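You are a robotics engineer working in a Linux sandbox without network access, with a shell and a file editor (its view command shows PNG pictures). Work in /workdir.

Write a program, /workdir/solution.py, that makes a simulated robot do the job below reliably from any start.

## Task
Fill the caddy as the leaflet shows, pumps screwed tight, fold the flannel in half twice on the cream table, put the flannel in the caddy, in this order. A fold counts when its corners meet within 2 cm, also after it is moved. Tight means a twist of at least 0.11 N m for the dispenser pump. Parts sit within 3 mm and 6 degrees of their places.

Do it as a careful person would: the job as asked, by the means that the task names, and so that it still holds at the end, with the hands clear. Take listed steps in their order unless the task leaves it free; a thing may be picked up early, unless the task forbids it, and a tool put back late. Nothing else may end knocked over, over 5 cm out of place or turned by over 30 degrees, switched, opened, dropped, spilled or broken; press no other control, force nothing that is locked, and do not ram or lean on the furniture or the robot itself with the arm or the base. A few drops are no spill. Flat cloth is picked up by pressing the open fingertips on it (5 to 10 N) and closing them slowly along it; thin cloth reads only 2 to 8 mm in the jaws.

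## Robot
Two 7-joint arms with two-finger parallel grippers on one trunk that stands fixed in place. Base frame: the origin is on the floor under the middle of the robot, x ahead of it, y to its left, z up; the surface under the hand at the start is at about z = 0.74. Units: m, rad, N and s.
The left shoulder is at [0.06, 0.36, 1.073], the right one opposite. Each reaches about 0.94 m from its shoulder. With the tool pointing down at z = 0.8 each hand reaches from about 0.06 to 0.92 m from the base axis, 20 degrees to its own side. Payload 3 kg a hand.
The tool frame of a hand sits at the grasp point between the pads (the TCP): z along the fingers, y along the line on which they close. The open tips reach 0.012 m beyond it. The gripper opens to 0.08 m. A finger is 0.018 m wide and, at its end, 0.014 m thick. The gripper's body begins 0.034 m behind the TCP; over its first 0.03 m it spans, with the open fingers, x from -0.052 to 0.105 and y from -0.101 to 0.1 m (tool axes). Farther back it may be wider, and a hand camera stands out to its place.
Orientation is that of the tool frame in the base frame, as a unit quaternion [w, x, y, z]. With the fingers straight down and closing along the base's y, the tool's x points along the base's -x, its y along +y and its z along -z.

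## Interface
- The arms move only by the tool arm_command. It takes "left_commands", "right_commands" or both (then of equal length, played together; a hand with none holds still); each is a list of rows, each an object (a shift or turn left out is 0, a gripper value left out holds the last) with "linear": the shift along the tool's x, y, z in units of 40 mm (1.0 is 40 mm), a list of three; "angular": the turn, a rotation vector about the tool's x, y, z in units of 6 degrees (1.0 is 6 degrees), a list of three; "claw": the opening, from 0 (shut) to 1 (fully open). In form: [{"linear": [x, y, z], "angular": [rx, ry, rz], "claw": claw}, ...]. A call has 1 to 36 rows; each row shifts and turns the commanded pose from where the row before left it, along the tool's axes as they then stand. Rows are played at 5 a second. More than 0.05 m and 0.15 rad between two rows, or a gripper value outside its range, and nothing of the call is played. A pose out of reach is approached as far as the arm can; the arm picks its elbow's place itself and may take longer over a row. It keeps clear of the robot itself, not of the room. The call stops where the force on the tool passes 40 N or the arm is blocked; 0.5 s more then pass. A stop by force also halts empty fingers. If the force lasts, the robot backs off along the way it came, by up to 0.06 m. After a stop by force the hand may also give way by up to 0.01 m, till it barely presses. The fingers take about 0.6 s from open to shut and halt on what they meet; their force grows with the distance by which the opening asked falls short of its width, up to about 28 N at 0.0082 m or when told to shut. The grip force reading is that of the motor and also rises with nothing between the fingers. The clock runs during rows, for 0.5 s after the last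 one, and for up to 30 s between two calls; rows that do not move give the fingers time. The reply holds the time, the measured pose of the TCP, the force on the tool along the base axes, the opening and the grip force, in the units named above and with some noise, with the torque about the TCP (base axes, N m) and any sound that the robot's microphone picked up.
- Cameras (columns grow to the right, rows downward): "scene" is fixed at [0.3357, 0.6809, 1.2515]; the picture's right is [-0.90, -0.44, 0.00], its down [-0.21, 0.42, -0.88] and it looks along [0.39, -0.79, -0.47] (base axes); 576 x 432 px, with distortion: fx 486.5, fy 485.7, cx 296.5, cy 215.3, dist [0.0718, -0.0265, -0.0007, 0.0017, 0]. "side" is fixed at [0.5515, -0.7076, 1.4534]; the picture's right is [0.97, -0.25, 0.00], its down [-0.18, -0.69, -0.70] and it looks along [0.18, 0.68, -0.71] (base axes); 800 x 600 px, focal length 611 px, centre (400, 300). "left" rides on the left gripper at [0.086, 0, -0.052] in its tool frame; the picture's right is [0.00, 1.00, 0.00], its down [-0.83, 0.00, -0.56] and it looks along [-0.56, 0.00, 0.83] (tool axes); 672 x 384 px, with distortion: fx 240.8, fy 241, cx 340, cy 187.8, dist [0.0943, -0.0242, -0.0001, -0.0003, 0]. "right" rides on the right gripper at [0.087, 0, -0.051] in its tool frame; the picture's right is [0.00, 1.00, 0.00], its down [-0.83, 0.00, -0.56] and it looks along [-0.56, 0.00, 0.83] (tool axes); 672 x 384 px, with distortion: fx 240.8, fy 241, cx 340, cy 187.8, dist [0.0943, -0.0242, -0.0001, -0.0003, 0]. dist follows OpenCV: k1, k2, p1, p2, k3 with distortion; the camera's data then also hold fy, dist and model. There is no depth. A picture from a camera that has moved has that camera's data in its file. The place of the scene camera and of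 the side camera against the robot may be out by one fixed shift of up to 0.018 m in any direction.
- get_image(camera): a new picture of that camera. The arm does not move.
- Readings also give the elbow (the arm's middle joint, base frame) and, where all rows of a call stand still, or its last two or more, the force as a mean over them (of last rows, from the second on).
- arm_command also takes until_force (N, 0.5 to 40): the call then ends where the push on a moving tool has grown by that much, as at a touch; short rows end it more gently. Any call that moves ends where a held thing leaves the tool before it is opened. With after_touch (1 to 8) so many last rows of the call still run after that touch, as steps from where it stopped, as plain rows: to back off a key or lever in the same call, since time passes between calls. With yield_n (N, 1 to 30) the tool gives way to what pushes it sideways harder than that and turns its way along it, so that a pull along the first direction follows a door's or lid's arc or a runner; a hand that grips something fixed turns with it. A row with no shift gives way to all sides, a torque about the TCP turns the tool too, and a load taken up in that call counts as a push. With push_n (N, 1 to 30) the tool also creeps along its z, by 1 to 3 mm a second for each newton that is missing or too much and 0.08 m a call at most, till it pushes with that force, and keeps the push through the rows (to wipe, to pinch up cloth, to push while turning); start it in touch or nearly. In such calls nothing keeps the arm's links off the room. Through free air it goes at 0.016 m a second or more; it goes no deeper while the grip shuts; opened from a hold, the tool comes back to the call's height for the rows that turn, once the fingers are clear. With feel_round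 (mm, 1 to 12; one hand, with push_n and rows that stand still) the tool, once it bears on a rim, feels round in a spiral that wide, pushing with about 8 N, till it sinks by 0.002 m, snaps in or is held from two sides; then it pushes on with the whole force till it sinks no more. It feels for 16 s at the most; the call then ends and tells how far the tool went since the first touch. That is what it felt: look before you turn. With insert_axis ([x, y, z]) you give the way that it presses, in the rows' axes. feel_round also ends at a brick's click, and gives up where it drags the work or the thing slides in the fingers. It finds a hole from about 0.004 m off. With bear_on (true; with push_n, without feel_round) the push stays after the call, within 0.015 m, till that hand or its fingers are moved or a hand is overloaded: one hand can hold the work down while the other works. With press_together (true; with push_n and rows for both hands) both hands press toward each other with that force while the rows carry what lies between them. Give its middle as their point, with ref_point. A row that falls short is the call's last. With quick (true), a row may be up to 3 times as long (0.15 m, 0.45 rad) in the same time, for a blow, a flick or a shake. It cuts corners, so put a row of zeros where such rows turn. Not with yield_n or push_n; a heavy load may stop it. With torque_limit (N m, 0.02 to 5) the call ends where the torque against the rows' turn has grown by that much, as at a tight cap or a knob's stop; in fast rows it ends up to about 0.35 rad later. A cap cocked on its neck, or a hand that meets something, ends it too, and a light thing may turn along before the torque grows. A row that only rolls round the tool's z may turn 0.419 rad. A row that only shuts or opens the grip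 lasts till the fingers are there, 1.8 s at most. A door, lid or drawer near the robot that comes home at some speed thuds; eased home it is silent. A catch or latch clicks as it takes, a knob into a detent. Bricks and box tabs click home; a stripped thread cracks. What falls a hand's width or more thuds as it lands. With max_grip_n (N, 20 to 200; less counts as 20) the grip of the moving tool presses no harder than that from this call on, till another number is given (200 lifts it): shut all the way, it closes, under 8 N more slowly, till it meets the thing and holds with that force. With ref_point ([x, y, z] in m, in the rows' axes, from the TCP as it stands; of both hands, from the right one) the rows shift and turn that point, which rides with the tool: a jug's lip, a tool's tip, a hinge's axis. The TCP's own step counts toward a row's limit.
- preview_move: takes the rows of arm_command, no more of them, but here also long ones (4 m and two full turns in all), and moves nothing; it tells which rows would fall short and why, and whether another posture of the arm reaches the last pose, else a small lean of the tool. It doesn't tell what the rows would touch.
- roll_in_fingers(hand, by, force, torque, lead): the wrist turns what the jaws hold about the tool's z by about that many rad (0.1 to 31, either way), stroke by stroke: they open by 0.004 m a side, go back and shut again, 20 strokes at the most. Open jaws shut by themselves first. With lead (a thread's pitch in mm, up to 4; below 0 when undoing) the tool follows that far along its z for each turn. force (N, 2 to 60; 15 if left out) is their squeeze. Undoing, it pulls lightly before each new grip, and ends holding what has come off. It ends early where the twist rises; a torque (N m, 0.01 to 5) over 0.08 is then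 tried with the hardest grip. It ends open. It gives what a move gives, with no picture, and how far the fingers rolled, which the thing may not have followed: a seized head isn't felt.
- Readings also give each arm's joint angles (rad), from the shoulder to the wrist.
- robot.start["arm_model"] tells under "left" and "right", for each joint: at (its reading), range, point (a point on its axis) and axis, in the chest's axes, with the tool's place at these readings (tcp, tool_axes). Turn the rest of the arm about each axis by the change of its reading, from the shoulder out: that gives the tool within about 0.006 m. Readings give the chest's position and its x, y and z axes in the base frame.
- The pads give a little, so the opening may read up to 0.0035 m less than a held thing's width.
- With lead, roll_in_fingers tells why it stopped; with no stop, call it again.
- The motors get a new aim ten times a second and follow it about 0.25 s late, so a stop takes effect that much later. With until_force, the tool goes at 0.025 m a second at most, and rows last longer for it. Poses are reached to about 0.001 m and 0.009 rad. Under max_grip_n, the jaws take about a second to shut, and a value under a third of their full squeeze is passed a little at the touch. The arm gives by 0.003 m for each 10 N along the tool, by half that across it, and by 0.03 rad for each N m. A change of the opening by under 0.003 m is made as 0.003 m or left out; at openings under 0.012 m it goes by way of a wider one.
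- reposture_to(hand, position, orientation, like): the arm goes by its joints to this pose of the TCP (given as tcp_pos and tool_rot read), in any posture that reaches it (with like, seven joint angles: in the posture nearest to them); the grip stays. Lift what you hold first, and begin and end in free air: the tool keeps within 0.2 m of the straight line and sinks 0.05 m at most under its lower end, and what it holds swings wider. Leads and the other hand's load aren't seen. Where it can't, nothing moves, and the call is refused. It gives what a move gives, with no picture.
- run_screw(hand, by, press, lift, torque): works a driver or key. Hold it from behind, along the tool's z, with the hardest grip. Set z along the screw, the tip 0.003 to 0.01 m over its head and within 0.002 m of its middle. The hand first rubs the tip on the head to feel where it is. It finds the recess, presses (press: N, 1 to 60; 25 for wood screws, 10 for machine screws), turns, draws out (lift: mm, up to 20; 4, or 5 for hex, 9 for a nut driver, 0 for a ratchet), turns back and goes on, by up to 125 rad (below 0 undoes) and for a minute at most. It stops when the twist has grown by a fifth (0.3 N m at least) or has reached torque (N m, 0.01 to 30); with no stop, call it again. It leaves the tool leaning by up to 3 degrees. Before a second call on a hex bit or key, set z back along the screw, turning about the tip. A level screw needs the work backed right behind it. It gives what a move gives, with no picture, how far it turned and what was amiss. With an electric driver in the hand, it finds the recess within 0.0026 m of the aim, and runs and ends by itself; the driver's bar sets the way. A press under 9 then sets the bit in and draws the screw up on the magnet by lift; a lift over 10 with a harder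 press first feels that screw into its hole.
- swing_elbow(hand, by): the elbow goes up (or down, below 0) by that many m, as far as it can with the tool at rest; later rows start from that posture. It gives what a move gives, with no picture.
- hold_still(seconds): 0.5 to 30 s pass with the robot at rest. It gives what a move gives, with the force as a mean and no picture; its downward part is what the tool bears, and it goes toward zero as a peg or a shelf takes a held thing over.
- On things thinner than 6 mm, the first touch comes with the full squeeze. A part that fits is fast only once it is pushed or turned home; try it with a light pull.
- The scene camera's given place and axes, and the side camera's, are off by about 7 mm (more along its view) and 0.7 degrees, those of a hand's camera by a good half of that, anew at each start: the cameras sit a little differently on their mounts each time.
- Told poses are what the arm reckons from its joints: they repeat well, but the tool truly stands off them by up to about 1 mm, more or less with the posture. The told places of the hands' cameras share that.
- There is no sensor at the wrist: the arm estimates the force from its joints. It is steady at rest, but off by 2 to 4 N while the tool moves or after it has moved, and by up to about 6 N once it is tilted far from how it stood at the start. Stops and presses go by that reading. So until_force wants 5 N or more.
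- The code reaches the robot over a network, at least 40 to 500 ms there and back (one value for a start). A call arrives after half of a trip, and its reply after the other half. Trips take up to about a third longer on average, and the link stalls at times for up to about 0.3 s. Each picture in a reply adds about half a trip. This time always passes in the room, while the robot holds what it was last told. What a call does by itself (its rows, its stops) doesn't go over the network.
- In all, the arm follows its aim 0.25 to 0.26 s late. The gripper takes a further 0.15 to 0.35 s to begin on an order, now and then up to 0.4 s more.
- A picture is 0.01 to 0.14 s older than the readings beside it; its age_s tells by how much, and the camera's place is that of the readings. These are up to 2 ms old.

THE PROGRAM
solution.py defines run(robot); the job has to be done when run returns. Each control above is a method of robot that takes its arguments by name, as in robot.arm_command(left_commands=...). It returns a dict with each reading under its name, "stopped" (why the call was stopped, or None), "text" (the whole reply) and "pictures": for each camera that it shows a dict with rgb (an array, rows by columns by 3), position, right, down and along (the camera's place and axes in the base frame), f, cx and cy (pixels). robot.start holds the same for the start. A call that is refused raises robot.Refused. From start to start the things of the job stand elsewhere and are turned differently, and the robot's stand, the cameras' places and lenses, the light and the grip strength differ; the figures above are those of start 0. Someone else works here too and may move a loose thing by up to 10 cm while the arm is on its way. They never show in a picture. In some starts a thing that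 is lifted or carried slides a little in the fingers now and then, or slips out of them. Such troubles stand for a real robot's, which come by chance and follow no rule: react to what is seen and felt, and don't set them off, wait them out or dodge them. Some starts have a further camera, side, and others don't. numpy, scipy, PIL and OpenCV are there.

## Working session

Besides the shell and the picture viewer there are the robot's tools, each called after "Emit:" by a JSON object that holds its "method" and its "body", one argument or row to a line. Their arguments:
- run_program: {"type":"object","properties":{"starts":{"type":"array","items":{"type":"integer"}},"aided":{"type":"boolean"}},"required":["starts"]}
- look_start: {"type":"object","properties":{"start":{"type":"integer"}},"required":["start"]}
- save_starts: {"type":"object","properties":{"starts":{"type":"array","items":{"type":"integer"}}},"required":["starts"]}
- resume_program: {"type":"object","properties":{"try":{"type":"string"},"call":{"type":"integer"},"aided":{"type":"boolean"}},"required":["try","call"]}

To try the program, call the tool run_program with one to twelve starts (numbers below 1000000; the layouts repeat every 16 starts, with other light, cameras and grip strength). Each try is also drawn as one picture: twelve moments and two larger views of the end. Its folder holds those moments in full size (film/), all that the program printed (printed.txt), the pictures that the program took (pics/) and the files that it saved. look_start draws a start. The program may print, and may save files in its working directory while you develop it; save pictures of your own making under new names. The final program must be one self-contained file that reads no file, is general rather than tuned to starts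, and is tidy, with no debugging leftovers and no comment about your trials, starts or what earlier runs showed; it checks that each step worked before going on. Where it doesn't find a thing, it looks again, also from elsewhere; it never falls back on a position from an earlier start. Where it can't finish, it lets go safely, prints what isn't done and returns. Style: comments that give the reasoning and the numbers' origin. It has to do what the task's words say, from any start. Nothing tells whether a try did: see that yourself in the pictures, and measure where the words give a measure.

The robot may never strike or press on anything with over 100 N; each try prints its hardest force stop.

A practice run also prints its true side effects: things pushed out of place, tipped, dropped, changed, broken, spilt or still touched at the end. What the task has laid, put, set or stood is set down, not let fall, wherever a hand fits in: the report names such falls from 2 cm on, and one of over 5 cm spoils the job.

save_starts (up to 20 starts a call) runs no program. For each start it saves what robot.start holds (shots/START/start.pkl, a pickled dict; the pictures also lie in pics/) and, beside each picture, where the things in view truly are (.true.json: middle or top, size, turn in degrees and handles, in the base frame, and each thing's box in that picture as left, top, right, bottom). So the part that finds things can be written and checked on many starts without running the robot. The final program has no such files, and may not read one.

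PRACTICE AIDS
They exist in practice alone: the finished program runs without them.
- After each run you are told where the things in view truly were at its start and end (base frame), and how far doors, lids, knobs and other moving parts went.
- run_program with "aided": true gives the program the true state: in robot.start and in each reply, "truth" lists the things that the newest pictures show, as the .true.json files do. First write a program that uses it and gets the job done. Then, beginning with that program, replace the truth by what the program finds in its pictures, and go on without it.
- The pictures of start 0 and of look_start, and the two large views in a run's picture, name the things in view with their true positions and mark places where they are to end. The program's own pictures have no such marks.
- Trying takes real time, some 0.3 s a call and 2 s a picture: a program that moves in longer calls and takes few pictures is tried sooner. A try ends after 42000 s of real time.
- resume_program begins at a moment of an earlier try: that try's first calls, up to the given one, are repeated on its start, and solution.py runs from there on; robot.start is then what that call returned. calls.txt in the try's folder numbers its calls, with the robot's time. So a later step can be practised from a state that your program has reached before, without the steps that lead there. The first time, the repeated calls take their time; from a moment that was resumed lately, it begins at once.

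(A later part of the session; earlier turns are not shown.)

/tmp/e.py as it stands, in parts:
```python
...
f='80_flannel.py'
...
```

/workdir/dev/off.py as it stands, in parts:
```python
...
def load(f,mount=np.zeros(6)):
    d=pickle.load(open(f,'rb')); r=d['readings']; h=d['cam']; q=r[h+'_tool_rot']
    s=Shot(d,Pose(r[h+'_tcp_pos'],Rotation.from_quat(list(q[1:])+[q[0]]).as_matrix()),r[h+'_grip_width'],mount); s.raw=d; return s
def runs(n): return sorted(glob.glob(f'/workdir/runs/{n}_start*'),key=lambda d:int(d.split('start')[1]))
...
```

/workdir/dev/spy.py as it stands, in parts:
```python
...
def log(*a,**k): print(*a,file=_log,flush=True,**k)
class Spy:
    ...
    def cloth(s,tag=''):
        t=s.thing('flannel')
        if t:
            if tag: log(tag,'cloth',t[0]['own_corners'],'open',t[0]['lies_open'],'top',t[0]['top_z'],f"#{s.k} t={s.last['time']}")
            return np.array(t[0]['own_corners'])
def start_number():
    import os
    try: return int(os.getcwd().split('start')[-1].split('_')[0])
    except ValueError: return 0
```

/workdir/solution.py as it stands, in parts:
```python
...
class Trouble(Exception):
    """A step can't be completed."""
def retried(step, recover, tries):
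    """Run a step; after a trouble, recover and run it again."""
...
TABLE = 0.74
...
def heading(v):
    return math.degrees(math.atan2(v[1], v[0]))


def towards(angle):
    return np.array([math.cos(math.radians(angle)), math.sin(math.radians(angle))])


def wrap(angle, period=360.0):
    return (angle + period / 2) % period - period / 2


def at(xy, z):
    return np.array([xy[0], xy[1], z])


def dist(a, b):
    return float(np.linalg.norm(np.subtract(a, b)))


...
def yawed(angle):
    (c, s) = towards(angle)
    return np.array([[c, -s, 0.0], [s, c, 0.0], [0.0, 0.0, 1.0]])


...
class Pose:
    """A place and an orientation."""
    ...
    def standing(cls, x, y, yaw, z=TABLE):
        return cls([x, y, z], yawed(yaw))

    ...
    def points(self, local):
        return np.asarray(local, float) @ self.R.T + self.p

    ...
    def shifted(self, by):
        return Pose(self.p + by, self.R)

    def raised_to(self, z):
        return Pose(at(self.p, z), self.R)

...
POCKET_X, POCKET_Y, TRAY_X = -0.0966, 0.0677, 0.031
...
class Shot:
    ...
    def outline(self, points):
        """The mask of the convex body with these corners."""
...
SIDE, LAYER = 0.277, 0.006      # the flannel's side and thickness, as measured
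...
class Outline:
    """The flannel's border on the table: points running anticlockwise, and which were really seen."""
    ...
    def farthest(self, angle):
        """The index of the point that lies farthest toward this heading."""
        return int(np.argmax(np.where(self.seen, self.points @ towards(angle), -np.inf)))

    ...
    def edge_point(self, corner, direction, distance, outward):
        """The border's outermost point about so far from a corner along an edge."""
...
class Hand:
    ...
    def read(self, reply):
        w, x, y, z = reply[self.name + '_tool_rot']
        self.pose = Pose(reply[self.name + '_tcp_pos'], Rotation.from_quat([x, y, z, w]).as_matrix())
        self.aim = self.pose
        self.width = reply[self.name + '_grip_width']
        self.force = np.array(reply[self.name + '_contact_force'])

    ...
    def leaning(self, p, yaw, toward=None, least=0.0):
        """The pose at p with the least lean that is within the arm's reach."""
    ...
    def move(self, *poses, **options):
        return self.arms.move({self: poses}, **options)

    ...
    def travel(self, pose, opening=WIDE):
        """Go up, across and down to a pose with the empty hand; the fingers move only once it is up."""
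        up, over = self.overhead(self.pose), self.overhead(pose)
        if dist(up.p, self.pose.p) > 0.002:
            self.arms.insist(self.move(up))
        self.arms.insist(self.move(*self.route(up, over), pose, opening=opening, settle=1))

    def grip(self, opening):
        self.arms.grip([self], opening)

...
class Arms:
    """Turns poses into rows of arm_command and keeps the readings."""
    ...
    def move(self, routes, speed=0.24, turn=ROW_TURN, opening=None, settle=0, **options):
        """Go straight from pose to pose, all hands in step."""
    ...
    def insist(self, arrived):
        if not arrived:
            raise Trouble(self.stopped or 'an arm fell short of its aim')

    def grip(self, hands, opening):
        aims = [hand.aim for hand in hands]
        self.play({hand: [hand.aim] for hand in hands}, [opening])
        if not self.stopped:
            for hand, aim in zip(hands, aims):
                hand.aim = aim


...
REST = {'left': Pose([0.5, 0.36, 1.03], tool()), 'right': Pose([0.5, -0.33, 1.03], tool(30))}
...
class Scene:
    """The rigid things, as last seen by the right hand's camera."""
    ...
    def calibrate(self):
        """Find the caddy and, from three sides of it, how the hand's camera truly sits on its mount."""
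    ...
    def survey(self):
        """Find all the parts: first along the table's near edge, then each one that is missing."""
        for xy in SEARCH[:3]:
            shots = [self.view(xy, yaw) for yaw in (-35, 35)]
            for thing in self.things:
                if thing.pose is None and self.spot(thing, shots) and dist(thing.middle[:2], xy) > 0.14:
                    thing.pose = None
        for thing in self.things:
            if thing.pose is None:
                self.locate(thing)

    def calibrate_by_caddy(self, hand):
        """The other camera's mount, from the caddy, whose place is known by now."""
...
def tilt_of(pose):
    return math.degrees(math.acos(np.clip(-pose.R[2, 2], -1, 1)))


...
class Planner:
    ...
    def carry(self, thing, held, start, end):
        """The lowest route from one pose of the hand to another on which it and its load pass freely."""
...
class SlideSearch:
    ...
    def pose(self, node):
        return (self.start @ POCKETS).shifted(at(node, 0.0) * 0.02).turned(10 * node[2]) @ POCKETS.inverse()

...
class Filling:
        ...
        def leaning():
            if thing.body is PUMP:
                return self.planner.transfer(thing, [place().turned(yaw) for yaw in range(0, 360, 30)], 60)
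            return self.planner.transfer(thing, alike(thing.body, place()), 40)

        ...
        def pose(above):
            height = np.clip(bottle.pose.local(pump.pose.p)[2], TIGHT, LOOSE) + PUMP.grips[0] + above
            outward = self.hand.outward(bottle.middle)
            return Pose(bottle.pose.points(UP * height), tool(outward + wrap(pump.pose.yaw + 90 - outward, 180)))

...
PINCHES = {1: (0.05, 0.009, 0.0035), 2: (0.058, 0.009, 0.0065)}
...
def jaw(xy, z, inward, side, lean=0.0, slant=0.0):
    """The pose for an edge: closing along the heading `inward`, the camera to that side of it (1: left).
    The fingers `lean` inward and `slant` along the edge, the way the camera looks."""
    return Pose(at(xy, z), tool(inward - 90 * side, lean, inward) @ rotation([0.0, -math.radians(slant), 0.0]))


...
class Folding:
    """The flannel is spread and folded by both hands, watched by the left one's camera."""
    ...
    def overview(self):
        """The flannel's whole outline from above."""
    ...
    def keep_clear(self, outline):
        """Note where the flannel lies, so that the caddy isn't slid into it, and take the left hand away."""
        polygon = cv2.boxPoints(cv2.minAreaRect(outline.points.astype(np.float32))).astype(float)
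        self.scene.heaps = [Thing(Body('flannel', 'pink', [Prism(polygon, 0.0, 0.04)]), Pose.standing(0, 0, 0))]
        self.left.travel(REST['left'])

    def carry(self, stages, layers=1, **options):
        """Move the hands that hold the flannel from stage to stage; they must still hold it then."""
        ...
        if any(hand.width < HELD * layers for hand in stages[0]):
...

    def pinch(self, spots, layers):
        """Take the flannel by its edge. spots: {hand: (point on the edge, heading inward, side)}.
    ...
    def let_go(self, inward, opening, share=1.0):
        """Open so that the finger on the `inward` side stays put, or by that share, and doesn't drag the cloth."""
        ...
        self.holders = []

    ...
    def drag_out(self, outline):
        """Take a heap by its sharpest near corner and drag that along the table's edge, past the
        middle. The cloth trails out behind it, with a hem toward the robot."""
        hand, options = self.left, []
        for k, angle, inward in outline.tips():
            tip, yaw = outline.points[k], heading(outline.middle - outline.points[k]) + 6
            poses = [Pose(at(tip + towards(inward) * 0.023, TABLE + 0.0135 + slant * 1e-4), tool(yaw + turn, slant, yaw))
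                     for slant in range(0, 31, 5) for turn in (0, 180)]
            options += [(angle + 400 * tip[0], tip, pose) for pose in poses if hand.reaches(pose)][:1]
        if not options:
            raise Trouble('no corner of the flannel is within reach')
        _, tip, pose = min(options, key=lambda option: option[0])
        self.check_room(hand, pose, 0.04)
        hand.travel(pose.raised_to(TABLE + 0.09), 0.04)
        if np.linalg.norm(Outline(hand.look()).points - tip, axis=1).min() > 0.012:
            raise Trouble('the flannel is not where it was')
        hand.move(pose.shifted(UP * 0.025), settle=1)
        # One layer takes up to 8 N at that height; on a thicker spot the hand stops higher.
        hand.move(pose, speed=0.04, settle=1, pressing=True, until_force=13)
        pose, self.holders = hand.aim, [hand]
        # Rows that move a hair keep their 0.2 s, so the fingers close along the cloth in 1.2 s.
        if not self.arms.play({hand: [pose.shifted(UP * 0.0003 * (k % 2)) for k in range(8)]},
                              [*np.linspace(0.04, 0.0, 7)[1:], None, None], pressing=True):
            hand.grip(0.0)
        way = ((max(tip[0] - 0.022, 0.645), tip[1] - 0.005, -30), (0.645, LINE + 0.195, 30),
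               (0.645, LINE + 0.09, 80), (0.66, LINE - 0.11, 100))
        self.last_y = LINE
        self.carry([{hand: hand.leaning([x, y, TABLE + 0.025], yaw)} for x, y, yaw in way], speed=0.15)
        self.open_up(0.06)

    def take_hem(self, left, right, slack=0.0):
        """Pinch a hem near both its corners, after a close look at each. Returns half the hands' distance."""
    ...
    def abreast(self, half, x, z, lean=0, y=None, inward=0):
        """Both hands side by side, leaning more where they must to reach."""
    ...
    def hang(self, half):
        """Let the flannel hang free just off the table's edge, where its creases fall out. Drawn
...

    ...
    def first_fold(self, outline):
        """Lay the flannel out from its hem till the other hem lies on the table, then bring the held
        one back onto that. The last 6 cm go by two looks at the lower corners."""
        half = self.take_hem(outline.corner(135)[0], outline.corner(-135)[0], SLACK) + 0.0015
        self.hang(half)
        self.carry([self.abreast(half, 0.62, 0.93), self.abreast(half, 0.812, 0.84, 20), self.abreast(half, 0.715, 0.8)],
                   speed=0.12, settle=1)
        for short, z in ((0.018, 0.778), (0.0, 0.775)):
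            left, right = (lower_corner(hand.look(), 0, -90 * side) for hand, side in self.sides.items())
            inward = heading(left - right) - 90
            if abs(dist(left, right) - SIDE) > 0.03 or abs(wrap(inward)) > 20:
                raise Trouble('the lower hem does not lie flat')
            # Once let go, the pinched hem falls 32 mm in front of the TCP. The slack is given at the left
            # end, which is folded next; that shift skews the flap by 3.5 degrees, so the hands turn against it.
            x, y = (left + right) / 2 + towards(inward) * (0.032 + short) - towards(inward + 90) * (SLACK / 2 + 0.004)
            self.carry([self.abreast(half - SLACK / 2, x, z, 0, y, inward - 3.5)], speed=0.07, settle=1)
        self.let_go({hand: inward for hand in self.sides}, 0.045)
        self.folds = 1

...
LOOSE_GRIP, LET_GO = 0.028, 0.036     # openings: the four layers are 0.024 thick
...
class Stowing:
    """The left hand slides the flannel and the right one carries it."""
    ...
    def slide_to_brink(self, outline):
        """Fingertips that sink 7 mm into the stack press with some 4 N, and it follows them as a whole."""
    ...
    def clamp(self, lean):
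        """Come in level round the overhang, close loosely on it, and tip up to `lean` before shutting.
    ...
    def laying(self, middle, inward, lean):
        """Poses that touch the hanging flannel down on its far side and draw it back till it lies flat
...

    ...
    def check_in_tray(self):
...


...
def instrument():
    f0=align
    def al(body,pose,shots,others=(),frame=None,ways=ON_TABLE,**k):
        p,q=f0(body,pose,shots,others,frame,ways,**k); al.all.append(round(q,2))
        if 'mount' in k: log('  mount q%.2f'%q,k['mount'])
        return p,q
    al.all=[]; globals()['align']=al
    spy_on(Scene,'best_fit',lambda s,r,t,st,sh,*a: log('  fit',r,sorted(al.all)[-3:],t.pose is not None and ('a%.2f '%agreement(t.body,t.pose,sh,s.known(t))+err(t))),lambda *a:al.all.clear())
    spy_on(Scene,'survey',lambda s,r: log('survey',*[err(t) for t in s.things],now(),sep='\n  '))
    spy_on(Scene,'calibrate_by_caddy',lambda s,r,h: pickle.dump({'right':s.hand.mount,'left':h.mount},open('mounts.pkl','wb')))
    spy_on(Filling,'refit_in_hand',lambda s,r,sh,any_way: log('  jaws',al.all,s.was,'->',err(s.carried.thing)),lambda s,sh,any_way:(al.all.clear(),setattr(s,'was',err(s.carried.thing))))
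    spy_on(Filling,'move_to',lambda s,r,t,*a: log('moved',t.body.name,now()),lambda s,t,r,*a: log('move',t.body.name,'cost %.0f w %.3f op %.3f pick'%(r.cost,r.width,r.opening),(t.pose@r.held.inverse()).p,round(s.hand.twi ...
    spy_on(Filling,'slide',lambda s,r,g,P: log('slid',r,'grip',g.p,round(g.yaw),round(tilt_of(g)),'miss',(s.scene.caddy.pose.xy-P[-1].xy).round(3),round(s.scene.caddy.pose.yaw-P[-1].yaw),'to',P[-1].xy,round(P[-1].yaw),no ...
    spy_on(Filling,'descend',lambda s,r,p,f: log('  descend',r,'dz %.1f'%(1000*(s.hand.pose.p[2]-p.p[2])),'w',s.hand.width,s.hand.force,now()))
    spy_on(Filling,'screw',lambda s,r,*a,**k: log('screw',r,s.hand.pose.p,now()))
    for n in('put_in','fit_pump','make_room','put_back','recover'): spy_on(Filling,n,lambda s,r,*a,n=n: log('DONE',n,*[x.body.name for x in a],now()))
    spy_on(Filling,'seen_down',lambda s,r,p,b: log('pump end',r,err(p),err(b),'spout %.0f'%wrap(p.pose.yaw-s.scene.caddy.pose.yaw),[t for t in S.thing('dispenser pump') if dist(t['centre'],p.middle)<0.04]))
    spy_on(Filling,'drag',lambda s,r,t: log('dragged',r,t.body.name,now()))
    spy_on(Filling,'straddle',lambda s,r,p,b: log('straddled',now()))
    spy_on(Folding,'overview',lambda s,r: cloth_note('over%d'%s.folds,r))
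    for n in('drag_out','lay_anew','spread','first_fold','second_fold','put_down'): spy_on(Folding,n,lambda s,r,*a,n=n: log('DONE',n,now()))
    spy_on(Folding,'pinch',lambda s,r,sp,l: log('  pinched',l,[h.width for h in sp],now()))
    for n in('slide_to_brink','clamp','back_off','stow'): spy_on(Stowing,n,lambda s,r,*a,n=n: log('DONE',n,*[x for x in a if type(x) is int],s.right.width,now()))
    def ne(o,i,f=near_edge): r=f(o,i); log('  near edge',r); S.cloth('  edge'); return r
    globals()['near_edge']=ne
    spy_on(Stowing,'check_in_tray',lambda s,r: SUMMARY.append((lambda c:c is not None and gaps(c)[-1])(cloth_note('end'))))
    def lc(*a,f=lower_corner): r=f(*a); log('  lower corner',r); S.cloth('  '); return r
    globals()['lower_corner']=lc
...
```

```bash
cd /workdir; cat > dev/e19.py <<'EOF'
# ---- cloth trials in layout 4: fold variants, tray variants, truth at each stage
import os
ORDER=None
def gaps(c): return np.round(sorted(np.linalg.norm((c[i]-c[j])[:2])*1000 for i in range(4) for j in range(i))).astype(int).tolist()
def look(h,tag): S.tag=tag; return h.look()
def lc(*a,f=lower_corner): r=f(*a); log('  lower corner',r); S.cloth('  '); return r
lower_corner=lc
def ne(o,i,f=near_edge): r=f(o,i); log('  near edge',r); S.cloth('  edge'); return r
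near_edge=ne
def stage(h,tag): look(h,tag); log('HAND',tag,h.pose.p.round(4).tolist(),h.width); return S.cloth('st_'+tag)
def first_fold(self, outline):
    half = self.take_hem(outline.corner(135)[0], outline.corner(-135)[0], P['slack']) + 0.0015
    self.hang(half)
    self.carry([self.abreast(half, 0.62, 0.93), self.abreast(half, 0.812, 0.84, 20), self.abreast(half, 0.715, 0.8)], speed=0.12, settle=1)
    for short, z in P.get('looks',((0.018, 0.778), (0.0, 0.775))):
        left, right = (lower_corner(hand.look(), 0, -90 * side) for hand, side in self.sides.items())
        inward = heading(left - right) - 90
        if abs(dist(left, right) - SIDE) > 0.03 or abs(wrap(inward)) > 20:
            raise Trouble('the lower hem does not lie flat')
        x, y = (left + right) / 2 + towards(inward) * (P['land'] + short) - towards(inward + 90) * (P['slack'] / 2 + P['lat'])
        self.carry([self.abreast(half - P['slack'] / 2, x, z, 0, y, inward + P['turn'])], speed=0.07, settle=1)
    stage(self.right,'f1held')
    self.let_go({hand: inward for hand in self.sides}, 0.045)
    self.folds = 1
def second_fold(self, outline):
    S.cloth('fold1'); hand = self.left
    left, right = (outline.points[outline.farthest(angle)] for angle in (135, -135))
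    inward = heading(right - left)
    ahead, back, depth = towards(inward + 90), -towards(inward), 0.06
    self.arms.insist(hand.move(jaw(left + ahead * depth - back * 0.02, TABLE + 0.11, inward, -1), opening=0.05, settle=1))
    close = Outline(hand.look(), 2 * LAYER)
    corner = close.points[close.farthest(inward - 135)]
    if dist(corner, left) > 0.035:
        raise Trouble('the flannel is not where it was')
    PINCHES[2]=(P['open'],0.009,0.0065)
    self.pinch({hand: (close.edge_point(corner, ahead, depth, back), inward, -1)}, 2); stage(hand,'f2pinch')
    def over(xy, z):
        return {hand: jaw(xy + ahead * depth, z, inward, -1)}
    middle = (corner + right) / 2
    self.carry([over(middle + back * 0.045, 0.835), over(middle - back * 0.005, 0.84), over(right + back * (P['back']+0.018), 0.797)], speed=0.1, settle=1)
    with contextlib.suppress(Trouble):
        seen = lower_corner(hand.look(), inward + 180, inward + 90)
        right = seen if dist(seen, right) < 0.03 else right
    self.carry([over(right + back * P['back'] - ahead * 0.002, 0.785)], speed=0.06, settle=1)
    self.let_go({hand: inward + 180}, 0.055, 0.7)
    hand.move(hand.pose.shifted(at(-back * 0.02, 0.05)), speed=0.08)
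    self.folds = 2
Folding.first_fold=first_fold; Folding.second_fold=second_fold
def tray(W,o):
    global OVERHANG
    OVERHANG=P['over']; hand=W.right; caddy=W.scene.caddy.pose; lean=P['grip']
    W.slide_to_brink(o)
    way=W.laying(caddy.points([TRAY_X,0,0.0])[:2],caddy.yaw+90,P['rel']); log('CADDY',caddy.p,caddy.yaw,way[-1].p,tilt_of(way[-1]),'#%d'%S.k)
    W.clamp(lean); stage(hand,'shut')
    W.carry([jaw([x, hand.pose.p[1]], z, 0, -1, lean * share) for x, z, share in ((0.565, 0.8, 0.8), (0.61, 0.87, 0.3), (0.63, 0.93, 0.0))], speed=0.1); stage(hand,'up')
    over = hand.leaning(at(way[0].xy, 1.04), heading(-way[0].R[:, 0]))
    W.carry([hand.pose.raised_to(1.04), over, *way[:2]], speed=0.15, settle=2); stage(hand,'hang')
    W.carry(way[2:4], speed=0.07); stage(hand,'half')
    W.carry(way[4:], speed=0.07, settle=1); stage(hand,'laid')
    hand.grip(LET_GO); stage(hand,'open')
    hand.move(hand.pose.shifted(hand.pose.R[:, 2] * -0.05), speed=0.05); W.folding.holders=[]
    S.tag='end'; W.check_in_tray(); return S.cloth('st_end')
FV=[dict(slack=0.023,lat=0.0,turn=-5,land=0.029,open=0.058,back=0.044),
    dict(slack=0.019,lat=0.003,turn=-5,land=0.029,open=0.058,back=0.044),
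    dict(slack=0.017,lat=0.0,turn=-4.5,land=0.029,open=0.048,back=0.037)]
TV=[dict(over=0.028,grip=20,rel=20),dict(over=0.036,grip=20,rel=20),dict(over=0.036,grip=10,rel=20),dict(over=0.032,grip=30,rel=30)]
def run(robot):
    global P
    globals()['S']=Spy(robot); A=Arms(S); sc=Scene(A.right); F=Folding(A,sc); W=Stowing(F); t0=time.time(); k=start_number()//16%12; out=[]
    P={**FV[k%3],**TV[k%4]}; log('VAR','F%d T%d'%(k%3,k%4),P)
    try:
        F.keep_clear(F.overview()); sc.calibrate(); sc.calibrate_by_caddy(A.left); pickle.dump({h.name:h.mount for h in A.hands},open('mounts.pkl','wb')); sc.heaps=[]
        retried(F.fold,F.put_down,2); o=F.overview(); out.append(gaps(S.cloth('fold'))[-1]); A.left.travel(REST['left'])
        out.append(gaps(tray(W,o))[-1])
    except Exception as e: log(traceback.format_exc()); print('EXC',str(e)[:80])
    print(out,round(time.time()-t0),S.last['time'])
EOF
cat src/[0-9]*.py dev/spy.py dev/e19.py > solution.py; python3 -m pyflakes solution.py 2>&1 | head; grep -n "def retried" -A16 src/*.py | head -30; grep -n "def tilt_of" src/*.py; tail -3 runs/034_start134/log.txt; ls runs/034_start134 | head -20
```

```text
python3.13: No module named pyflakes
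src/00_head.py:19:def retried(step, recover, tries):
src/00_head.py-20-    """Run a step; after a trouble, recover and run it again."""
src/00_head.py-21-    for attempt in range(tries):
src/00_head.py-22-        try:
src/00_head.py-23-            if attempt:
src/00_head.py-24-                recover()
src/00_head.py-25-            return step()
src/00_head.py-26-        except Trouble as trouble:
src/00_head.py-27-            if attempt == tries - 1:
src/00_head.py-28-                raise
src/00_head.py-29-            print('Trying again:', trouble)
src/00_head.py-30-
src/00_head.py-31-
src/65_planning.py:12:def tilt_of(pose):
#232 shot 062 right
end cloth [[0.731, -0.319, 0.768], [0.733, -0.321, 0.761], [0.739, -0.334, 0.754], [0.717, -0.304, 0.765]] open 0.29 top 0.787 #232 t=653.0
end #232 t=653 gaps [3, 14, 17, 21, 23, 37] None
calls.txt
film
film.png
log.txt
mounts.pkl
pics
printed.txt
rows.txt
shot_001.pkl
shot_002.pkl
shot_003.pkl
shot_004.pkl
shot_005.pkl
shot_006.pkl
shot_007.pkl
shot_008.pkl
shot_009.pkl
shot_010.pkl
shot_011.pkl
shot_012.pkl
```

```bash
cd /workdir; python3 -c "import ast;ast.parse(open('solution.py').read())"; cat > /tmp/t12.py <<'EOF'
from off import *
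import re
for d in runs(sys.argv[1]):
    L=open(d+'/log.txt').read()
    C=lambda t:[np.array(eval(m)) for m in re.findall(r'^'+t+r' cloth (\[\[.*\]\])',L,re.M)]
    f=C('over2')[-1]; o=np.argsort(-f[:,2]); e=C('end')[-1][o]
    t=[x for x in pickle.load(open(sorted(glob.glob(d+'/shot_*'))[-1],'rb'))['readings']['truth'] if x['name']=='caddy'][0]
    cp=Pose.standing(*t['centre'][:2],t['yaw']); m=cp.points([TRAY_X,0,0])
    print(d[23:],np.round((e[:,:2]-m[:2])@yawed(t['yaw']+90)[:2,:2]*1000).astype(int).tolist(),np.round(e[:,2]*1000-746).astype(int),round(t['yaw']+90))
EOF
./py /tmp/t12.py 034; grep -n "TRAY" src/20_things.py
```

```text
124 [[-68, -67], [-65, -65], [-59, -67], [-77, -56]] [23 14  8  3] -22
125 [[-53, -67], [-58, -69], [-44, -76], [-68, -64]] [27 17  8  3] 17
126 [[-63, -67], [-54, -64], [-43, -70], [-71, -53]] [21 14  8  3] -11
127 [[-60, -57], [-61, -56], [-54, -65], [-68, -53]] [24 15  8  3] 5
128 [[-75, -46], [-67, -42], [-67, -54], [-82, -43]] [22 15  9  3] 4
129 [[-72, -56], [-66, -62], [-69, -63], [-76, -57]] [23 16  9  3] 27
130 [[-58, -67], [-71, -66], [-50, -77], [-71, -67]] [30 16  7  3] -21
131 [[-69, -58], [-70, -56], [-60, -66], [-78, -53]] [22 14  8  3] -4
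134 [[-72, -54], [-70, -56], [-60, -66], [-90, -44]] [22 15  8 19] -16
136 [[-69, -59], [-71, -56], [-70, -64], [-77, -58]] [23 18  8  3] -5
137 [[-71, -31], [-57, -35], [-59, -45], [-89, -32]] [20 15  8 11] 27
138 [[-68, -46], [-75, -59], [-74, -62], [-81, -56]] [26 17  8  3] 2
103:POCKET_X, POCKET_Y, TRAY_X = -0.0966, 0.0677, 0.031
109:             openings=[rectangle(0.186, 0.184, TRAY_X), rectangle(0.0485, 0.0262, POCKET_X),
```

Emit:
{"method": "run_program", "body": {
  "starts": [4,20,36,52,68,84,100,116,132,148,164,180],
  "aided": true
}}

```text
start 4: the program ran to its end; ended at 188 s after 111 calls; force stops 0; side effects: none; picture: runs/035_start4/film.png
truly, at the start (base frame, m): caddy middle [0.851, -0.329, 0.755], turned -92.0 degrees; hand wash bottle middle [0.633, -0.181, 0.789], turned -79.0 degrees; hand lotion bottle middle [0.636, -0.295, 0.789], turned -102.0 degrees; soap bar middle [0.705, -0.157, 0.771], turned 8.0 degrees; dispenser pump middle [0.639, -0.427, 0.805], turned -108.0 degrees; dispenser pump middle [0.62, -0.484, 0.805], turned -108.0 degrees; flannel middle [0.765, 0.273, 0.761], its own corners [[0.864, 0.296, 0.744], [0.808, 0.173, 0.743], [0.818, 0.22, 0.769], [0.692, 0.39, 0.743]], 31% lying open; cream table top [0.915, -0.02, 0.74], turned -90.0 degrees; caddy top [0.85, -0.36, 0.746], turned -92.0 degrees; pump holder middle [0.636, -0.457, 0.777], turned -108.0 degrees
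truly, at the end (base frame, m): caddy middle [0.851, -0.329, 0.755], turned -92.0 degrees; hand wash bottle middle [0.633, -0.181, 0.789], turned -79.0 degrees; hand lotion bottle middle [0.636, -0.295, 0.789], turned -102.0 degrees; soap bar middle [0.705, -0.157, 0.771], turned 8.0 degrees; dispenser pump middle [0.639, -0.427, 0.805], turned -108.0 degrees; dispenser pump middle [0.62, -0.484, 0.805], turned -108.0 degrees; flannel middle [0.848, -0.36, 0.76], its own corners [[0.775, -0.409, 0.77], [0.776, -0.409, 0.763], [0.775, -0.419, 0.754], [0.771, -0.414, 0.749]], 26% lying open; cream table top [0.915, -0.02, 0.74], turned -90.0 degrees; caddy top [0.85, -0.36, 0.746], turned -92.0 degrees; pump holder middle [0.636, -0.457, 0.777], turned -108.0 degrees; leaflet middle [1.074, -0.16, 0.873], turned -90.0 degrees
[8, 10] 1405 187.6

start 20: the program ran to its end; ended at 218 s after 111 calls; force stops 0; side effects: none; picture: runs/035_start20/film.png
truly, at the start (base frame, m): caddy middle [0.851, -0.329, 0.755], turned -92.0 degrees; hand wash bottle middle [0.633, -0.181, 0.789], turned -79.0 degrees; hand lotion bottle middle [0.636, -0.295, 0.789], turned -102.0 degrees; soap bar middle [0.705, -0.157, 0.771], turned 8.0 degrees; dispenser pump middle [0.639, -0.427, 0.805], turned -108.0 degrees; dispenser pump middle [0.62, -0.484, 0.805], turned -108.0 degrees; flannel middle [0.765, 0.273, 0.761], its own corners [[0.864, 0.296, 0.744], [0.808, 0.173, 0.743], [0.818, 0.22, 0.769], [0.692, 0.39, 0.743]], 31% lying open; cream table top [0.915, -0.02, 0.74], turned -90.0 degrees; caddy top [0.85, -0.36, 0.746], turned -92.0 degrees; pump holder middle [0.636, -0.457, 0.777], turned -108.0 degrees
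truly, at the end (base frame, m): caddy middle [0.851, -0.329, 0.755], turned -92.0 degrees; hand wash bottle middle [0.633, -0.181, 0.789], turned -79.0 degrees; hand lotion bottle middle [0.636, -0.295, 0.789], turned -102.0 degrees; soap bar middle [0.705, -0.157, 0.771], turned 8.0 degrees; dispenser pump middle [0.639, -0.427, 0.805], turned -108.0 degrees; dispenser pump middle [0.62, -0.484, 0.805], turned -108.0 degrees; flannel middle [0.846, -0.358, 0.759], its own corners [[0.778, -0.395, 0.777], [0.776, -0.41, 0.763], [0.772, -0.418, 0.754], [0.769, -0.414, 0.749]], 27% lying open; cream table top [0.915, -0.02, 0.74], turned -90.0 degrees; caddy top [0.85, -0.36, 0.746], turned -92.0 degrees; pump holder middle [0.636, -0.457, 0.777], turned -108.0 degrees; leaflet middle [1.074, -0.16, 0.873], turned -90.0 degrees
[25, 24] 1622 217.9

start 36: the program ran to its end; ended at 208 s after 110 calls; force stops 0; side effects: none; picture: runs/035_start36/film.png
truly, at the start (base frame, m): caddy middle [0.851, -0.329, 0.755], turned -92.0 degrees; hand wash bottle middle [0.633, -0.181, 0.789], turned -79.0 degrees; hand lotion bottle middle [0.636, -0.295, 0.789], turned -102.0 degrees; soap bar middle [0.705, -0.157, 0.771], turned 8.0 degrees; dispenser pump middle [0.639, -0.427, 0.805], turned -108.0 degrees; dispenser pump middle [0.62, -0.484, 0.805], turned -108.0 degrees; flannel middle [0.765, 0.273, 0.761], its own corners [[0.864, 0.296, 0.744], [0.808, 0.173, 0.743], [0.818, 0.22, 0.769], [0.692, 0.39, 0.743]], 31% lying open; cream table top [0.915, -0.02, 0.74], turned -90.0 degrees; caddy top [0.85, -0.36, 0.746], turned -92.0 degrees; pump holder middle [0.636, -0.457, 0.777], turned -108.0 degrees
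truly, at the end (base frame, m): caddy middle [0.851, -0.329, 0.755], turned -92.0 degrees; hand wash bottle middle [0.633, -0.181, 0.789], turned -79.0 degrees; hand lotion bottle middle [0.636, -0.295, 0.789], turned -102.0 degrees; soap bar middle [0.705, -0.157, 0.771], turned 8.0 degrees; dispenser pump middle [0.639, -0.427, 0.805], turned -108.0 degrees; dispenser pump middle [0.62, -0.484, 0.805], turned -108.0 degrees; flannel middle [0.844, -0.357, 0.758], its own corners [[0.763, -0.398, 0.765], [0.778, -0.422, 0.762], [0.774, -0.416, 0.755], [0.775, -0.415, 0.749]], 28% lying open; cream table top [0.915, -0.02, 0.74], turned -90.0 degrees; caddy top [0.85, -0.36, 0.746], turned -92.0 degrees; pump holder middle [0.636, -0.457, 0.777], turned -108.0 degrees; leaflet middle [1.074, -0.16, 0.873], turned -90.0 degrees
[22, 28] 1598 207.6

start 52: the program ran to its end; ended at 184 s after 110 calls; force stops 0; side effects: none; picture: runs/035_start52/film.png
truly, at the start (base frame, m): caddy middle [0.851, -0.329, 0.755], turned -92.0 degrees; hand wash bottle middle [0.633, -0.181, 0.789], turned -79.0 degrees; hand lotion bottle middle [0.636, -0.295, 0.789], turned -102.0 degrees; soap bar middle [0.705, -0.157, 0.771], turned 8.0 degrees; dispenser pump middle [0.639, -0.427, 0.805], turned -108.0 degrees; dispenser pump middle [0.62, -0.484, 0.805], turned -108.0 degrees; flannel middle [0.765, 0.273, 0.761], its own corners [[0.864, 0.296, 0.744], [0.808, 0.173, 0.743], [0.818, 0.22, 0.769], [0.692, 0.39, 0.743]], 31% lying open; cream table top [0.915, -0.02, 0.74], turned -90.0 degrees; caddy top [0.85, -0.36, 0.746], turned -92.0 degrees; pump holder middle [0.636, -0.457, 0.777], turned -108.0 degrees
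truly, at the end (base frame, m): caddy middle [0.851, -0.329, 0.755], turned -92.0 degrees; hand wash bottle middle [0.633, -0.181, 0.789], turned -79.0 degrees; hand lotion bottle middle [0.636, -0.295, 0.789], turned -102.0 degrees; soap bar middle [0.705, -0.157, 0.771], turned 8.0 degrees; dispenser pump middle [0.639, -0.427, 0.805], turned -108.0 degrees; dispenser pump middle [0.62, -0.484, 0.805], turned -108.0 degrees; flannel middle [0.845, -0.36, 0.76], its own corners [[0.775, -0.419, 0.77], [0.78, -0.422, 0.761], [0.773, -0.416, 0.755], [0.773, -0.414, 0.749]], 26% lying open; cream table top [0.915, -0.02, 0.74], turned -90.0 degrees; caddy top [0.85, -0.36, 0.746], turned -92.0 degrees; pump holder middle [0.636, -0.457, 0.777], turned -108.0 degrees; leaflet middle [1.074, -0.16, 0.873], turned -90.0 degrees
[6, 11] 1465 184.1

start 68: the program ran to its end; ended at 223 s after 111 calls; force stops 0; side effects: none; picture: runs/035_start68/film.png
truly, at the start (base frame, m): caddy middle [0.851, -0.329, 0.755], turned -92.0 degrees; hand wash bottle middle [0.633, -0.181, 0.789], turned -79.0 degrees; hand lotion bottle middle [0.636, -0.294, 0.789], turned -102.0 degrees; soap bar middle [0.705, -0.157, 0.771], turned 8.0 degrees; dispenser pump middle [0.639, -0.427, 0.805], turned -108.0 degrees; dispenser pump middle [0.62, -0.483, 0.805], turned -108.0 degrees; flannel middle [0.765, 0.273, 0.761], its own corners [[0.864, 0.297, 0.744], [0.808, 0.173, 0.743], [0.818, 0.22, 0.769], [0.692, 0.39, 0.743]], 31% lying open; cream table top [0.915, -0.02, 0.74], turned -90.0 degrees; caddy top [0.85, -0.36, 0.746], turned -92.0 degrees; pump holder middle [0.636, -0.457, 0.777], turned -108.0 degrees
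truly, at the end (base frame, m): caddy middle [0.851, -0.329, 0.755], turned -92.0 degrees; hand wash bottle middle [0.633, -0.181, 0.789], turned -79.0 degrees; hand lotion bottle middle [0.636, -0.294, 0.789], turned -102.0 degrees; soap bar middle [0.705, -0.157, 0.771], turned 8.0 degrees; dispenser pump middle [0.639, -0.427, 0.805], turned -108.0 degrees; dispenser pump middle [0.62, -0.483, 0.805], turned -108.0 degrees; flannel middle [0.851, -0.354, 0.759], its own corners [[0.774, -0.403, 0.769], [0.778, -0.419, 0.759], [0.774, -0.396, 0.755], [0.773, -0.395, 0.749]], 27% lying open; cream table top [0.915, -0.02, 0.74], turned -90.0 degrees; caddy top [0.85, -0.36, 0.746], turned -92.0 degrees; pump holder middle [0.636, -0.457, 0.777], turned -108.0 degrees; leaflet middle [1.074, -0.16, 0.873], turned -90.0 degrees
[24, 25] 1654 222.4

start 84: the program ran to its end; ended at 223 s after 112 calls; force stops 0; side effects: none; picture: runs/035_start84/film.png
truly, at the start (base frame, m): caddy middle [0.851, -0.329, 0.755], turned -92.0 degrees; hand wash bottle middle [0.633, -0.181, 0.789], turned -79.0 degrees; hand lotion bottle middle [0.636, -0.295, 0.789], turned -102.0 degrees; soap bar middle [0.705, -0.157, 0.771], turned 8.0 degrees; dispenser pump middle [0.639, -0.427, 0.805], turned -108.0 degrees; dispenser pump middle [0.62, -0.484, 0.805], turned -108.0 degrees; flannel middle [0.765, 0.273, 0.761], its own corners [[0.864, 0.296, 0.744], [0.808, 0.173, 0.743], [0.818, 0.22, 0.769], [0.692, 0.39, 0.743]], 31% lying open; cream table top [0.915, -0.02, 0.74], turned -90.0 degrees; caddy top [0.85, -0.36, 0.746], turned -92.0 degrees; pump holder middle [0.636, -0.457, 0.777], turned -108.0 degrees
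truly, at the end (base frame, m): caddy middle [0.851, -0.329, 0.755], turned -92.0 degrees; hand wash bottle middle [0.633, -0.181, 0.789], turned -79.0 degrees; hand lotion bottle middle [0.636, -0.295, 0.789], turned -102.0 degrees; soap bar middle [0.705, -0.157, 0.771], turned 8.0 degrees; dispenser pump middle [0.639, -0.427, 0.805], turned -108.0 degrees; dispenser pump middle [0.62, -0.484, 0.805], turned -108.0 degrees; flannel middle [0.846, -0.355, 0.758], its own corners [[0.781, -0.4, 0.775], [0.782, -0.423, 0.764], [0.772, -0.412, 0.755], [0.774, -0.412, 0.749]], 27% lying open; cream table top [0.915, -0.02, 0.74], turned -90.0 degrees; caddy top [0.85, -0.36, 0.746], turned -92.0 degrees; pump holder middle [0.636, -0.457, 0.777], turned -108.0 degrees; leaflet middle [1.074, -0.16, 0.873], turned -90.0 degrees
[23, 23] 1660 222.2

start 100: the program ran to its end; ended at 207 s after 110 calls; force stops 0; side effects: none; picture: runs/035_start100/film.png
truly, at the start (base frame, m): caddy middle [0.851, -0.329, 0.755], turned -92.0 degrees; hand wash bottle middle [0.633, -0.181, 0.789], turned -79.0 degrees; hand lotion bottle middle [0.636, -0.295, 0.789], turned -102.0 degrees; soap bar middle [0.705, -0.157, 0.771], turned 8.0 degrees; dispenser pump middle [0.639, -0.427, 0.805], turned -108.0 degrees; dispenser pump middle [0.62, -0.484, 0.805], turned -108.0 degrees; flannel middle [0.765, 0.273, 0.761], its own corners [[0.864, 0.296, 0.744], [0.808, 0.173, 0.743], [0.818, 0.22, 0.769], [0.692, 0.39, 0.743]], 31% lying open; cream table top [0.915, -0.02, 0.74], turned -90.0 degrees; caddy top [0.85, -0.36, 0.746], turned -92.0 degrees; pump holder middle [0.636, -0.457, 0.777], turned -108.0 degrees
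truly, at the end (base frame, m): caddy middle [0.851, -0.329, 0.755], turned -92.0 degrees; hand wash bottle middle [0.633, -0.181, 0.789], turned -79.0 degrees; hand lotion bottle middle [0.636, -0.295, 0.789], turned -102.0 degrees; soap bar middle [0.705, -0.157, 0.771], turned 8.0 degrees; dispenser pump middle [0.639, -0.427, 0.805], turned -108.0 degrees; dispenser pump middle [0.62, -0.484, 0.805], turned -108.0 degrees; flannel middle [0.838, -0.355, 0.758], its own corners [[0.761, -0.402, 0.769], [0.773, -0.419, 0.761], [0.764, -0.412, 0.755], [0.766, -0.411, 0.749]], 28% lying open; cream table top [0.915, -0.02, 0.74], turned -90.0 degrees; caddy top [0.85, -0.36, 0.746], turned -92.0 degrees; pump holder middle [0.636, -0.457, 0.777], turned -108.0 degrees; leaflet middle [1.074, -0.16, 0.873], turned -90.0 degrees
[14, 21] 1588 206.1

start 116: the program ran to its end; ended at 194 s after 111 calls; force stops 0; side effects: none; picture: runs/035_start116/film.png
truly, at the start (base frame, m): caddy middle [0.851, -0.329, 0.755], turned -92.0 degrees; hand wash bottle middle [0.633, -0.181, 0.789], turned -79.0 degrees; hand lotion bottle middle [0.636, -0.295, 0.789], turned -102.0 degrees; soap bar middle [0.705, -0.157, 0.771], turned 8.0 degrees; dispenser pump middle [0.639, -0.427, 0.805], turned -108.0 degrees; dispenser pump middle [0.62, -0.484, 0.805], turned -108.0 degrees; flannel middle [0.765, 0.273, 0.761], its own corners [[0.864, 0.296, 0.744], [0.808, 0.173, 0.743], [0.818, 0.22, 0.769], [0.692, 0.39, 0.743]], 31% lying open; cream table top [0.915, -0.02, 0.74], turned -90.0 degrees; caddy top [0.85, -0.36, 0.746], turned -92.0 degrees; pump holder middle [0.636, -0.457, 0.777], turned -108.0 degrees
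truly, at the end (base frame, m): caddy middle [0.851, -0.329, 0.755], turned -92.0 degrees; hand wash bottle middle [0.633, -0.181, 0.789], turned -79.0 degrees; hand lotion bottle middle [0.636, -0.295, 0.789], turned -102.0 degrees; soap bar middle [0.705, -0.157, 0.771], turned 8.0 degrees; dispenser pump middle [0.639, -0.427, 0.805], turned -108.0 degrees; dispenser pump middle [0.62, -0.484, 0.805], turned -108.0 degrees; flannel middle [0.847, -0.361, 0.759], its own corners [[0.78, -0.421, 0.772], [0.778, -0.422, 0.762], [0.775, -0.42, 0.754], [0.773, -0.414, 0.749]], 26% lying open; cream table top [0.915, -0.02, 0.74], turned -90.0 degrees; caddy top [0.85, -0.36, 0.746], turned -92.0 degrees; pump holder middle [0.636, -0.457, 0.777], turned -108.0 degrees; leaflet middle [1.074, -0.16, 0.873], turned -90.0 degrees
[7, 10] 1495 193.8

start 132: the program ran to its end; ended at 203 s after 112 calls; force stops 0; side effects: none; picture: runs/035_start132/film.png
truly, at the start (base frame, m): caddy middle [0.851, -0.329, 0.755], turned -92.0 degrees; hand wash bottle middle [0.633, -0.181, 0.789], turned -79.0 degrees; hand lotion bottle middle [0.636, -0.295, 0.789], turned -102.0 degrees; soap bar middle [0.705, -0.157, 0.771], turned 8.0 degrees; dispenser pump middle [0.639, -0.427, 0.805], turned -108.0 degrees; dispenser pump middle [0.62, -0.484, 0.805], turned -108.0 degrees; flannel middle [0.765, 0.273, 0.761], its own corners [[0.864, 0.296, 0.744], [0.808, 0.173, 0.743], [0.818, 0.22, 0.769], [0.692, 0.39, 0.743]], 31% lying open; cream table top [0.915, -0.02, 0.74], turned -90.0 degrees; caddy top [0.85, -0.36, 0.746], turned -92.0 degrees; pump holder middle [0.636, -0.457, 0.777], turned -108.0 degrees
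truly, at the end (base frame, m): caddy middle [0.851, -0.329, 0.755], turned -92.0 degrees; hand wash bottle middle [0.633, -0.181, 0.789], turned -79.0 degrees; hand lotion bottle middle [0.636, -0.295, 0.789], turned -102.0 degrees; soap bar middle [0.705, -0.157, 0.771], turned 8.0 degrees; dispenser pump middle [0.639, -0.427, 0.805], turned -108.0 degrees; dispenser pump middle [0.62, -0.484, 0.805], turned -108.0 degrees; flannel middle [0.851, -0.359, 0.758], its own corners [[0.772, -0.401, 0.766], [0.783, -0.422, 0.761], [0.779, -0.418, 0.754], [0.777, -0.412, 0.749]], 28% lying open; cream table top [0.915, -0.02, 0.74], turned -90.0 degrees; caddy top [0.85, -0.36, 0.746], turned -92.0 degrees; pump holder middle [0.636, -0.457, 0.777], turned -108.0 degrees; leaflet middle [1.074, -0.16, 0.873], turned -90.0 degrees
[20, 24] 1562 202.5

start 148: the program ran to its end; ended at 236 s after 112 calls; force stops 0; side effects: none; picture: runs/035_start148/film.png
truly, at the start (base frame, m): caddy middle [0.851, -0.329, 0.755], turned -92.0 degrees; hand wash bottle middle [0.633, -0.181, 0.789], turned -79.0 degrees; hand lotion bottle middle [0.636, -0.294, 0.789], turned -102.0 degrees; soap bar middle [0.705, -0.157, 0.771], turned 8.0 degrees; dispenser pump middle [0.639, -0.427, 0.805], turned -108.0 degrees; dispenser pump middle [0.62, -0.483, 0.805], turned -108.0 degrees; flannel middle [0.765, 0.273, 0.761], its own corners [[0.864, 0.297, 0.744], [0.808, 0.173, 0.743], [0.818, 0.22, 0.769], [0.692, 0.39, 0.743]], 31% lying open; cream table top [0.915, -0.02, 0.74], turned -90.0 degrees; caddy top [0.85, -0.36, 0.746], turned -92.0 degrees; pump holder middle [0.636, -0.457, 0.777], turned -108.0 degrees
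truly, at the end (base frame, m): caddy middle [0.851, -0.329, 0.755], turned -92.0 degrees; hand wash bottle middle [0.633, -0.181, 0.789], turned -79.0 degrees; hand lotion bottle middle [0.636, -0.294, 0.789], turned -102.0 degrees; soap bar middle [0.705, -0.157, 0.771], turned 8.0 degrees; dispenser pump middle [0.639, -0.427, 0.805], turned -108.0 degrees; dispenser pump middle [0.62, -0.483, 0.805], turned -108.0 degrees; flannel middle [0.837, -0.361, 0.76], its own corners [[0.766, -0.419, 0.768], [0.769, -0.418, 0.761], [0.762, -0.415, 0.755], [0.762, -0.413, 0.749]], 26% lying open; cream table top [0.915, -0.02, 0.74], turned -90.0 degrees; caddy top [0.85, -0.36, 0.746], turned -92.0 degrees; pump holder middle [0.636, -0.457, 0.777], turned -108.0 degrees; leaflet middle [1.074, -0.16, 0.873], turned -90.0 degrees
[8, 9] 1663 235.4

start 164: the program ran to its end; ended at 208 s after 111 calls; force stops 0; side effects: none; picture: runs/035_start164/film.png
truly, at the start (base frame, m): caddy middle [0.851, -0.329, 0.755], turned -92.0 degrees; hand wash bottle middle [0.633, -0.181, 0.789], turned -79.0 degrees; hand lotion bottle middle [0.636, -0.294, 0.789], turned -102.0 degrees; soap bar middle [0.705, -0.157, 0.771], turned 8.0 degrees; dispenser pump middle [0.639, -0.427, 0.805], turned -108.0 degrees; dispenser pump middle [0.62, -0.483, 0.805], turned -108.0 degrees; flannel middle [0.765, 0.273, 0.761], its own corners [[0.864, 0.297, 0.744], [0.808, 0.173, 0.743], [0.818, 0.22, 0.769], [0.692, 0.39, 0.743]], 31% lying open; cream table top [0.915, -0.02, 0.74], turned -90.0 degrees; caddy top [0.85, -0.36, 0.746], turned -92.0 degrees; pump holder middle [0.636, -0.457, 0.777], turned -108.0 degrees
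truly, at the end (base frame, m): caddy middle [0.851, -0.329, 0.755], turned -92.0 degrees; hand wash bottle middle [0.633, -0.181, 0.789], turned -79.0 degrees; hand lotion bottle middle [0.636, -0.294, 0.789], turned -102.0 degrees; soap bar middle [0.705, -0.157, 0.771], turned 8.0 degrees; dispenser pump middle [0.639, -0.427, 0.805], turned -108.0 degrees; dispenser pump middle [0.62, -0.483, 0.805], turned -108.0 degrees; flannel middle [0.838, -0.361, 0.76], its own corners [[0.774, -0.422, 0.768], [0.773, -0.423, 0.761], [0.773, -0.425, 0.755], [0.774, -0.421, 0.749]], 25% lying open; cream table top [0.915, -0.02, 0.74], turned -90.0 degrees; caddy top [0.85, -0.36, 0.746], turned -92.0 degrees; pump holder middle [0.636, -0.457, 0.777], turned -108.0 degrees; leaflet middle [1.074, -0.16, 0.873], turned -90.0 degrees
[11, 4] 1633 207.1

start 180: the program ran to its end; ended at 216 s after 110 calls; force stops 0; side effects: none; picture: runs/035_start180/film.png
truly, at the start (base frame, m): caddy middle [0.851, -0.329, 0.755], turned -92.0 degrees; hand wash bottle middle [0.633, -0.181, 0.789], turned -79.0 degrees; hand lotion bottle middle [0.636, -0.295, 0.789], turned -102.0 degrees; soap bar middle [0.705, -0.157, 0.771], turned 8.0 degrees; dispenser pump middle [0.639, -0.427, 0.805], turned -108.0 degrees; dispenser pump middle [0.62, -0.484, 0.805], turned -108.0 degrees; flannel middle [0.765, 0.273, 0.761], its own corners [[0.864, 0.296, 0.744], [0.808, 0.173, 0.743], [0.818, 0.22, 0.769], [0.692, 0.39, 0.743]], 31% lying open; cream table top [0.915, -0.02, 0.74], turned -90.0 degrees; caddy top [0.85, -0.36, 0.746], turned -92.0 degrees; pump holder middle [0.636, -0.457, 0.777], turned -108.0 degrees
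truly, at the end (base frame, m): caddy middle [0.851, -0.329, 0.755], turned -92.0 degrees; hand wash bottle middle [0.633, -0.181, 0.789], turned -79.0 degrees; hand lotion bottle middle [0.636, -0.295, 0.789], turned -102.0 degrees; soap bar middle [0.705, -0.157, 0.771], turned 8.0 degrees; dispenser pump middle [0.639, -0.427, 0.805], turned -108.0 degrees; dispenser pump middle [0.62, -0.484, 0.805], turned -108.0 degrees; flannel middle [0.843, -0.36, 0.758], its own corners [[0.775, -0.406, 0.772], [0.769, -0.418, 0.762], [0.768, -0.419, 0.754], [0.77, -0.413, 0.749]], 27% lying open; cream table top [0.915, -0.02, 0.74], turned -90.0 degrees; caddy top [0.85, -0.36, 0.746], turned -92.0 degrees; pump holder middle [0.636, -0.457, 0.777], turned -108.0 degrees; leaflet middle [1.074, -0.16, 0.873], turned -90.0 degrees
[18, 15] 1624 215.8
```

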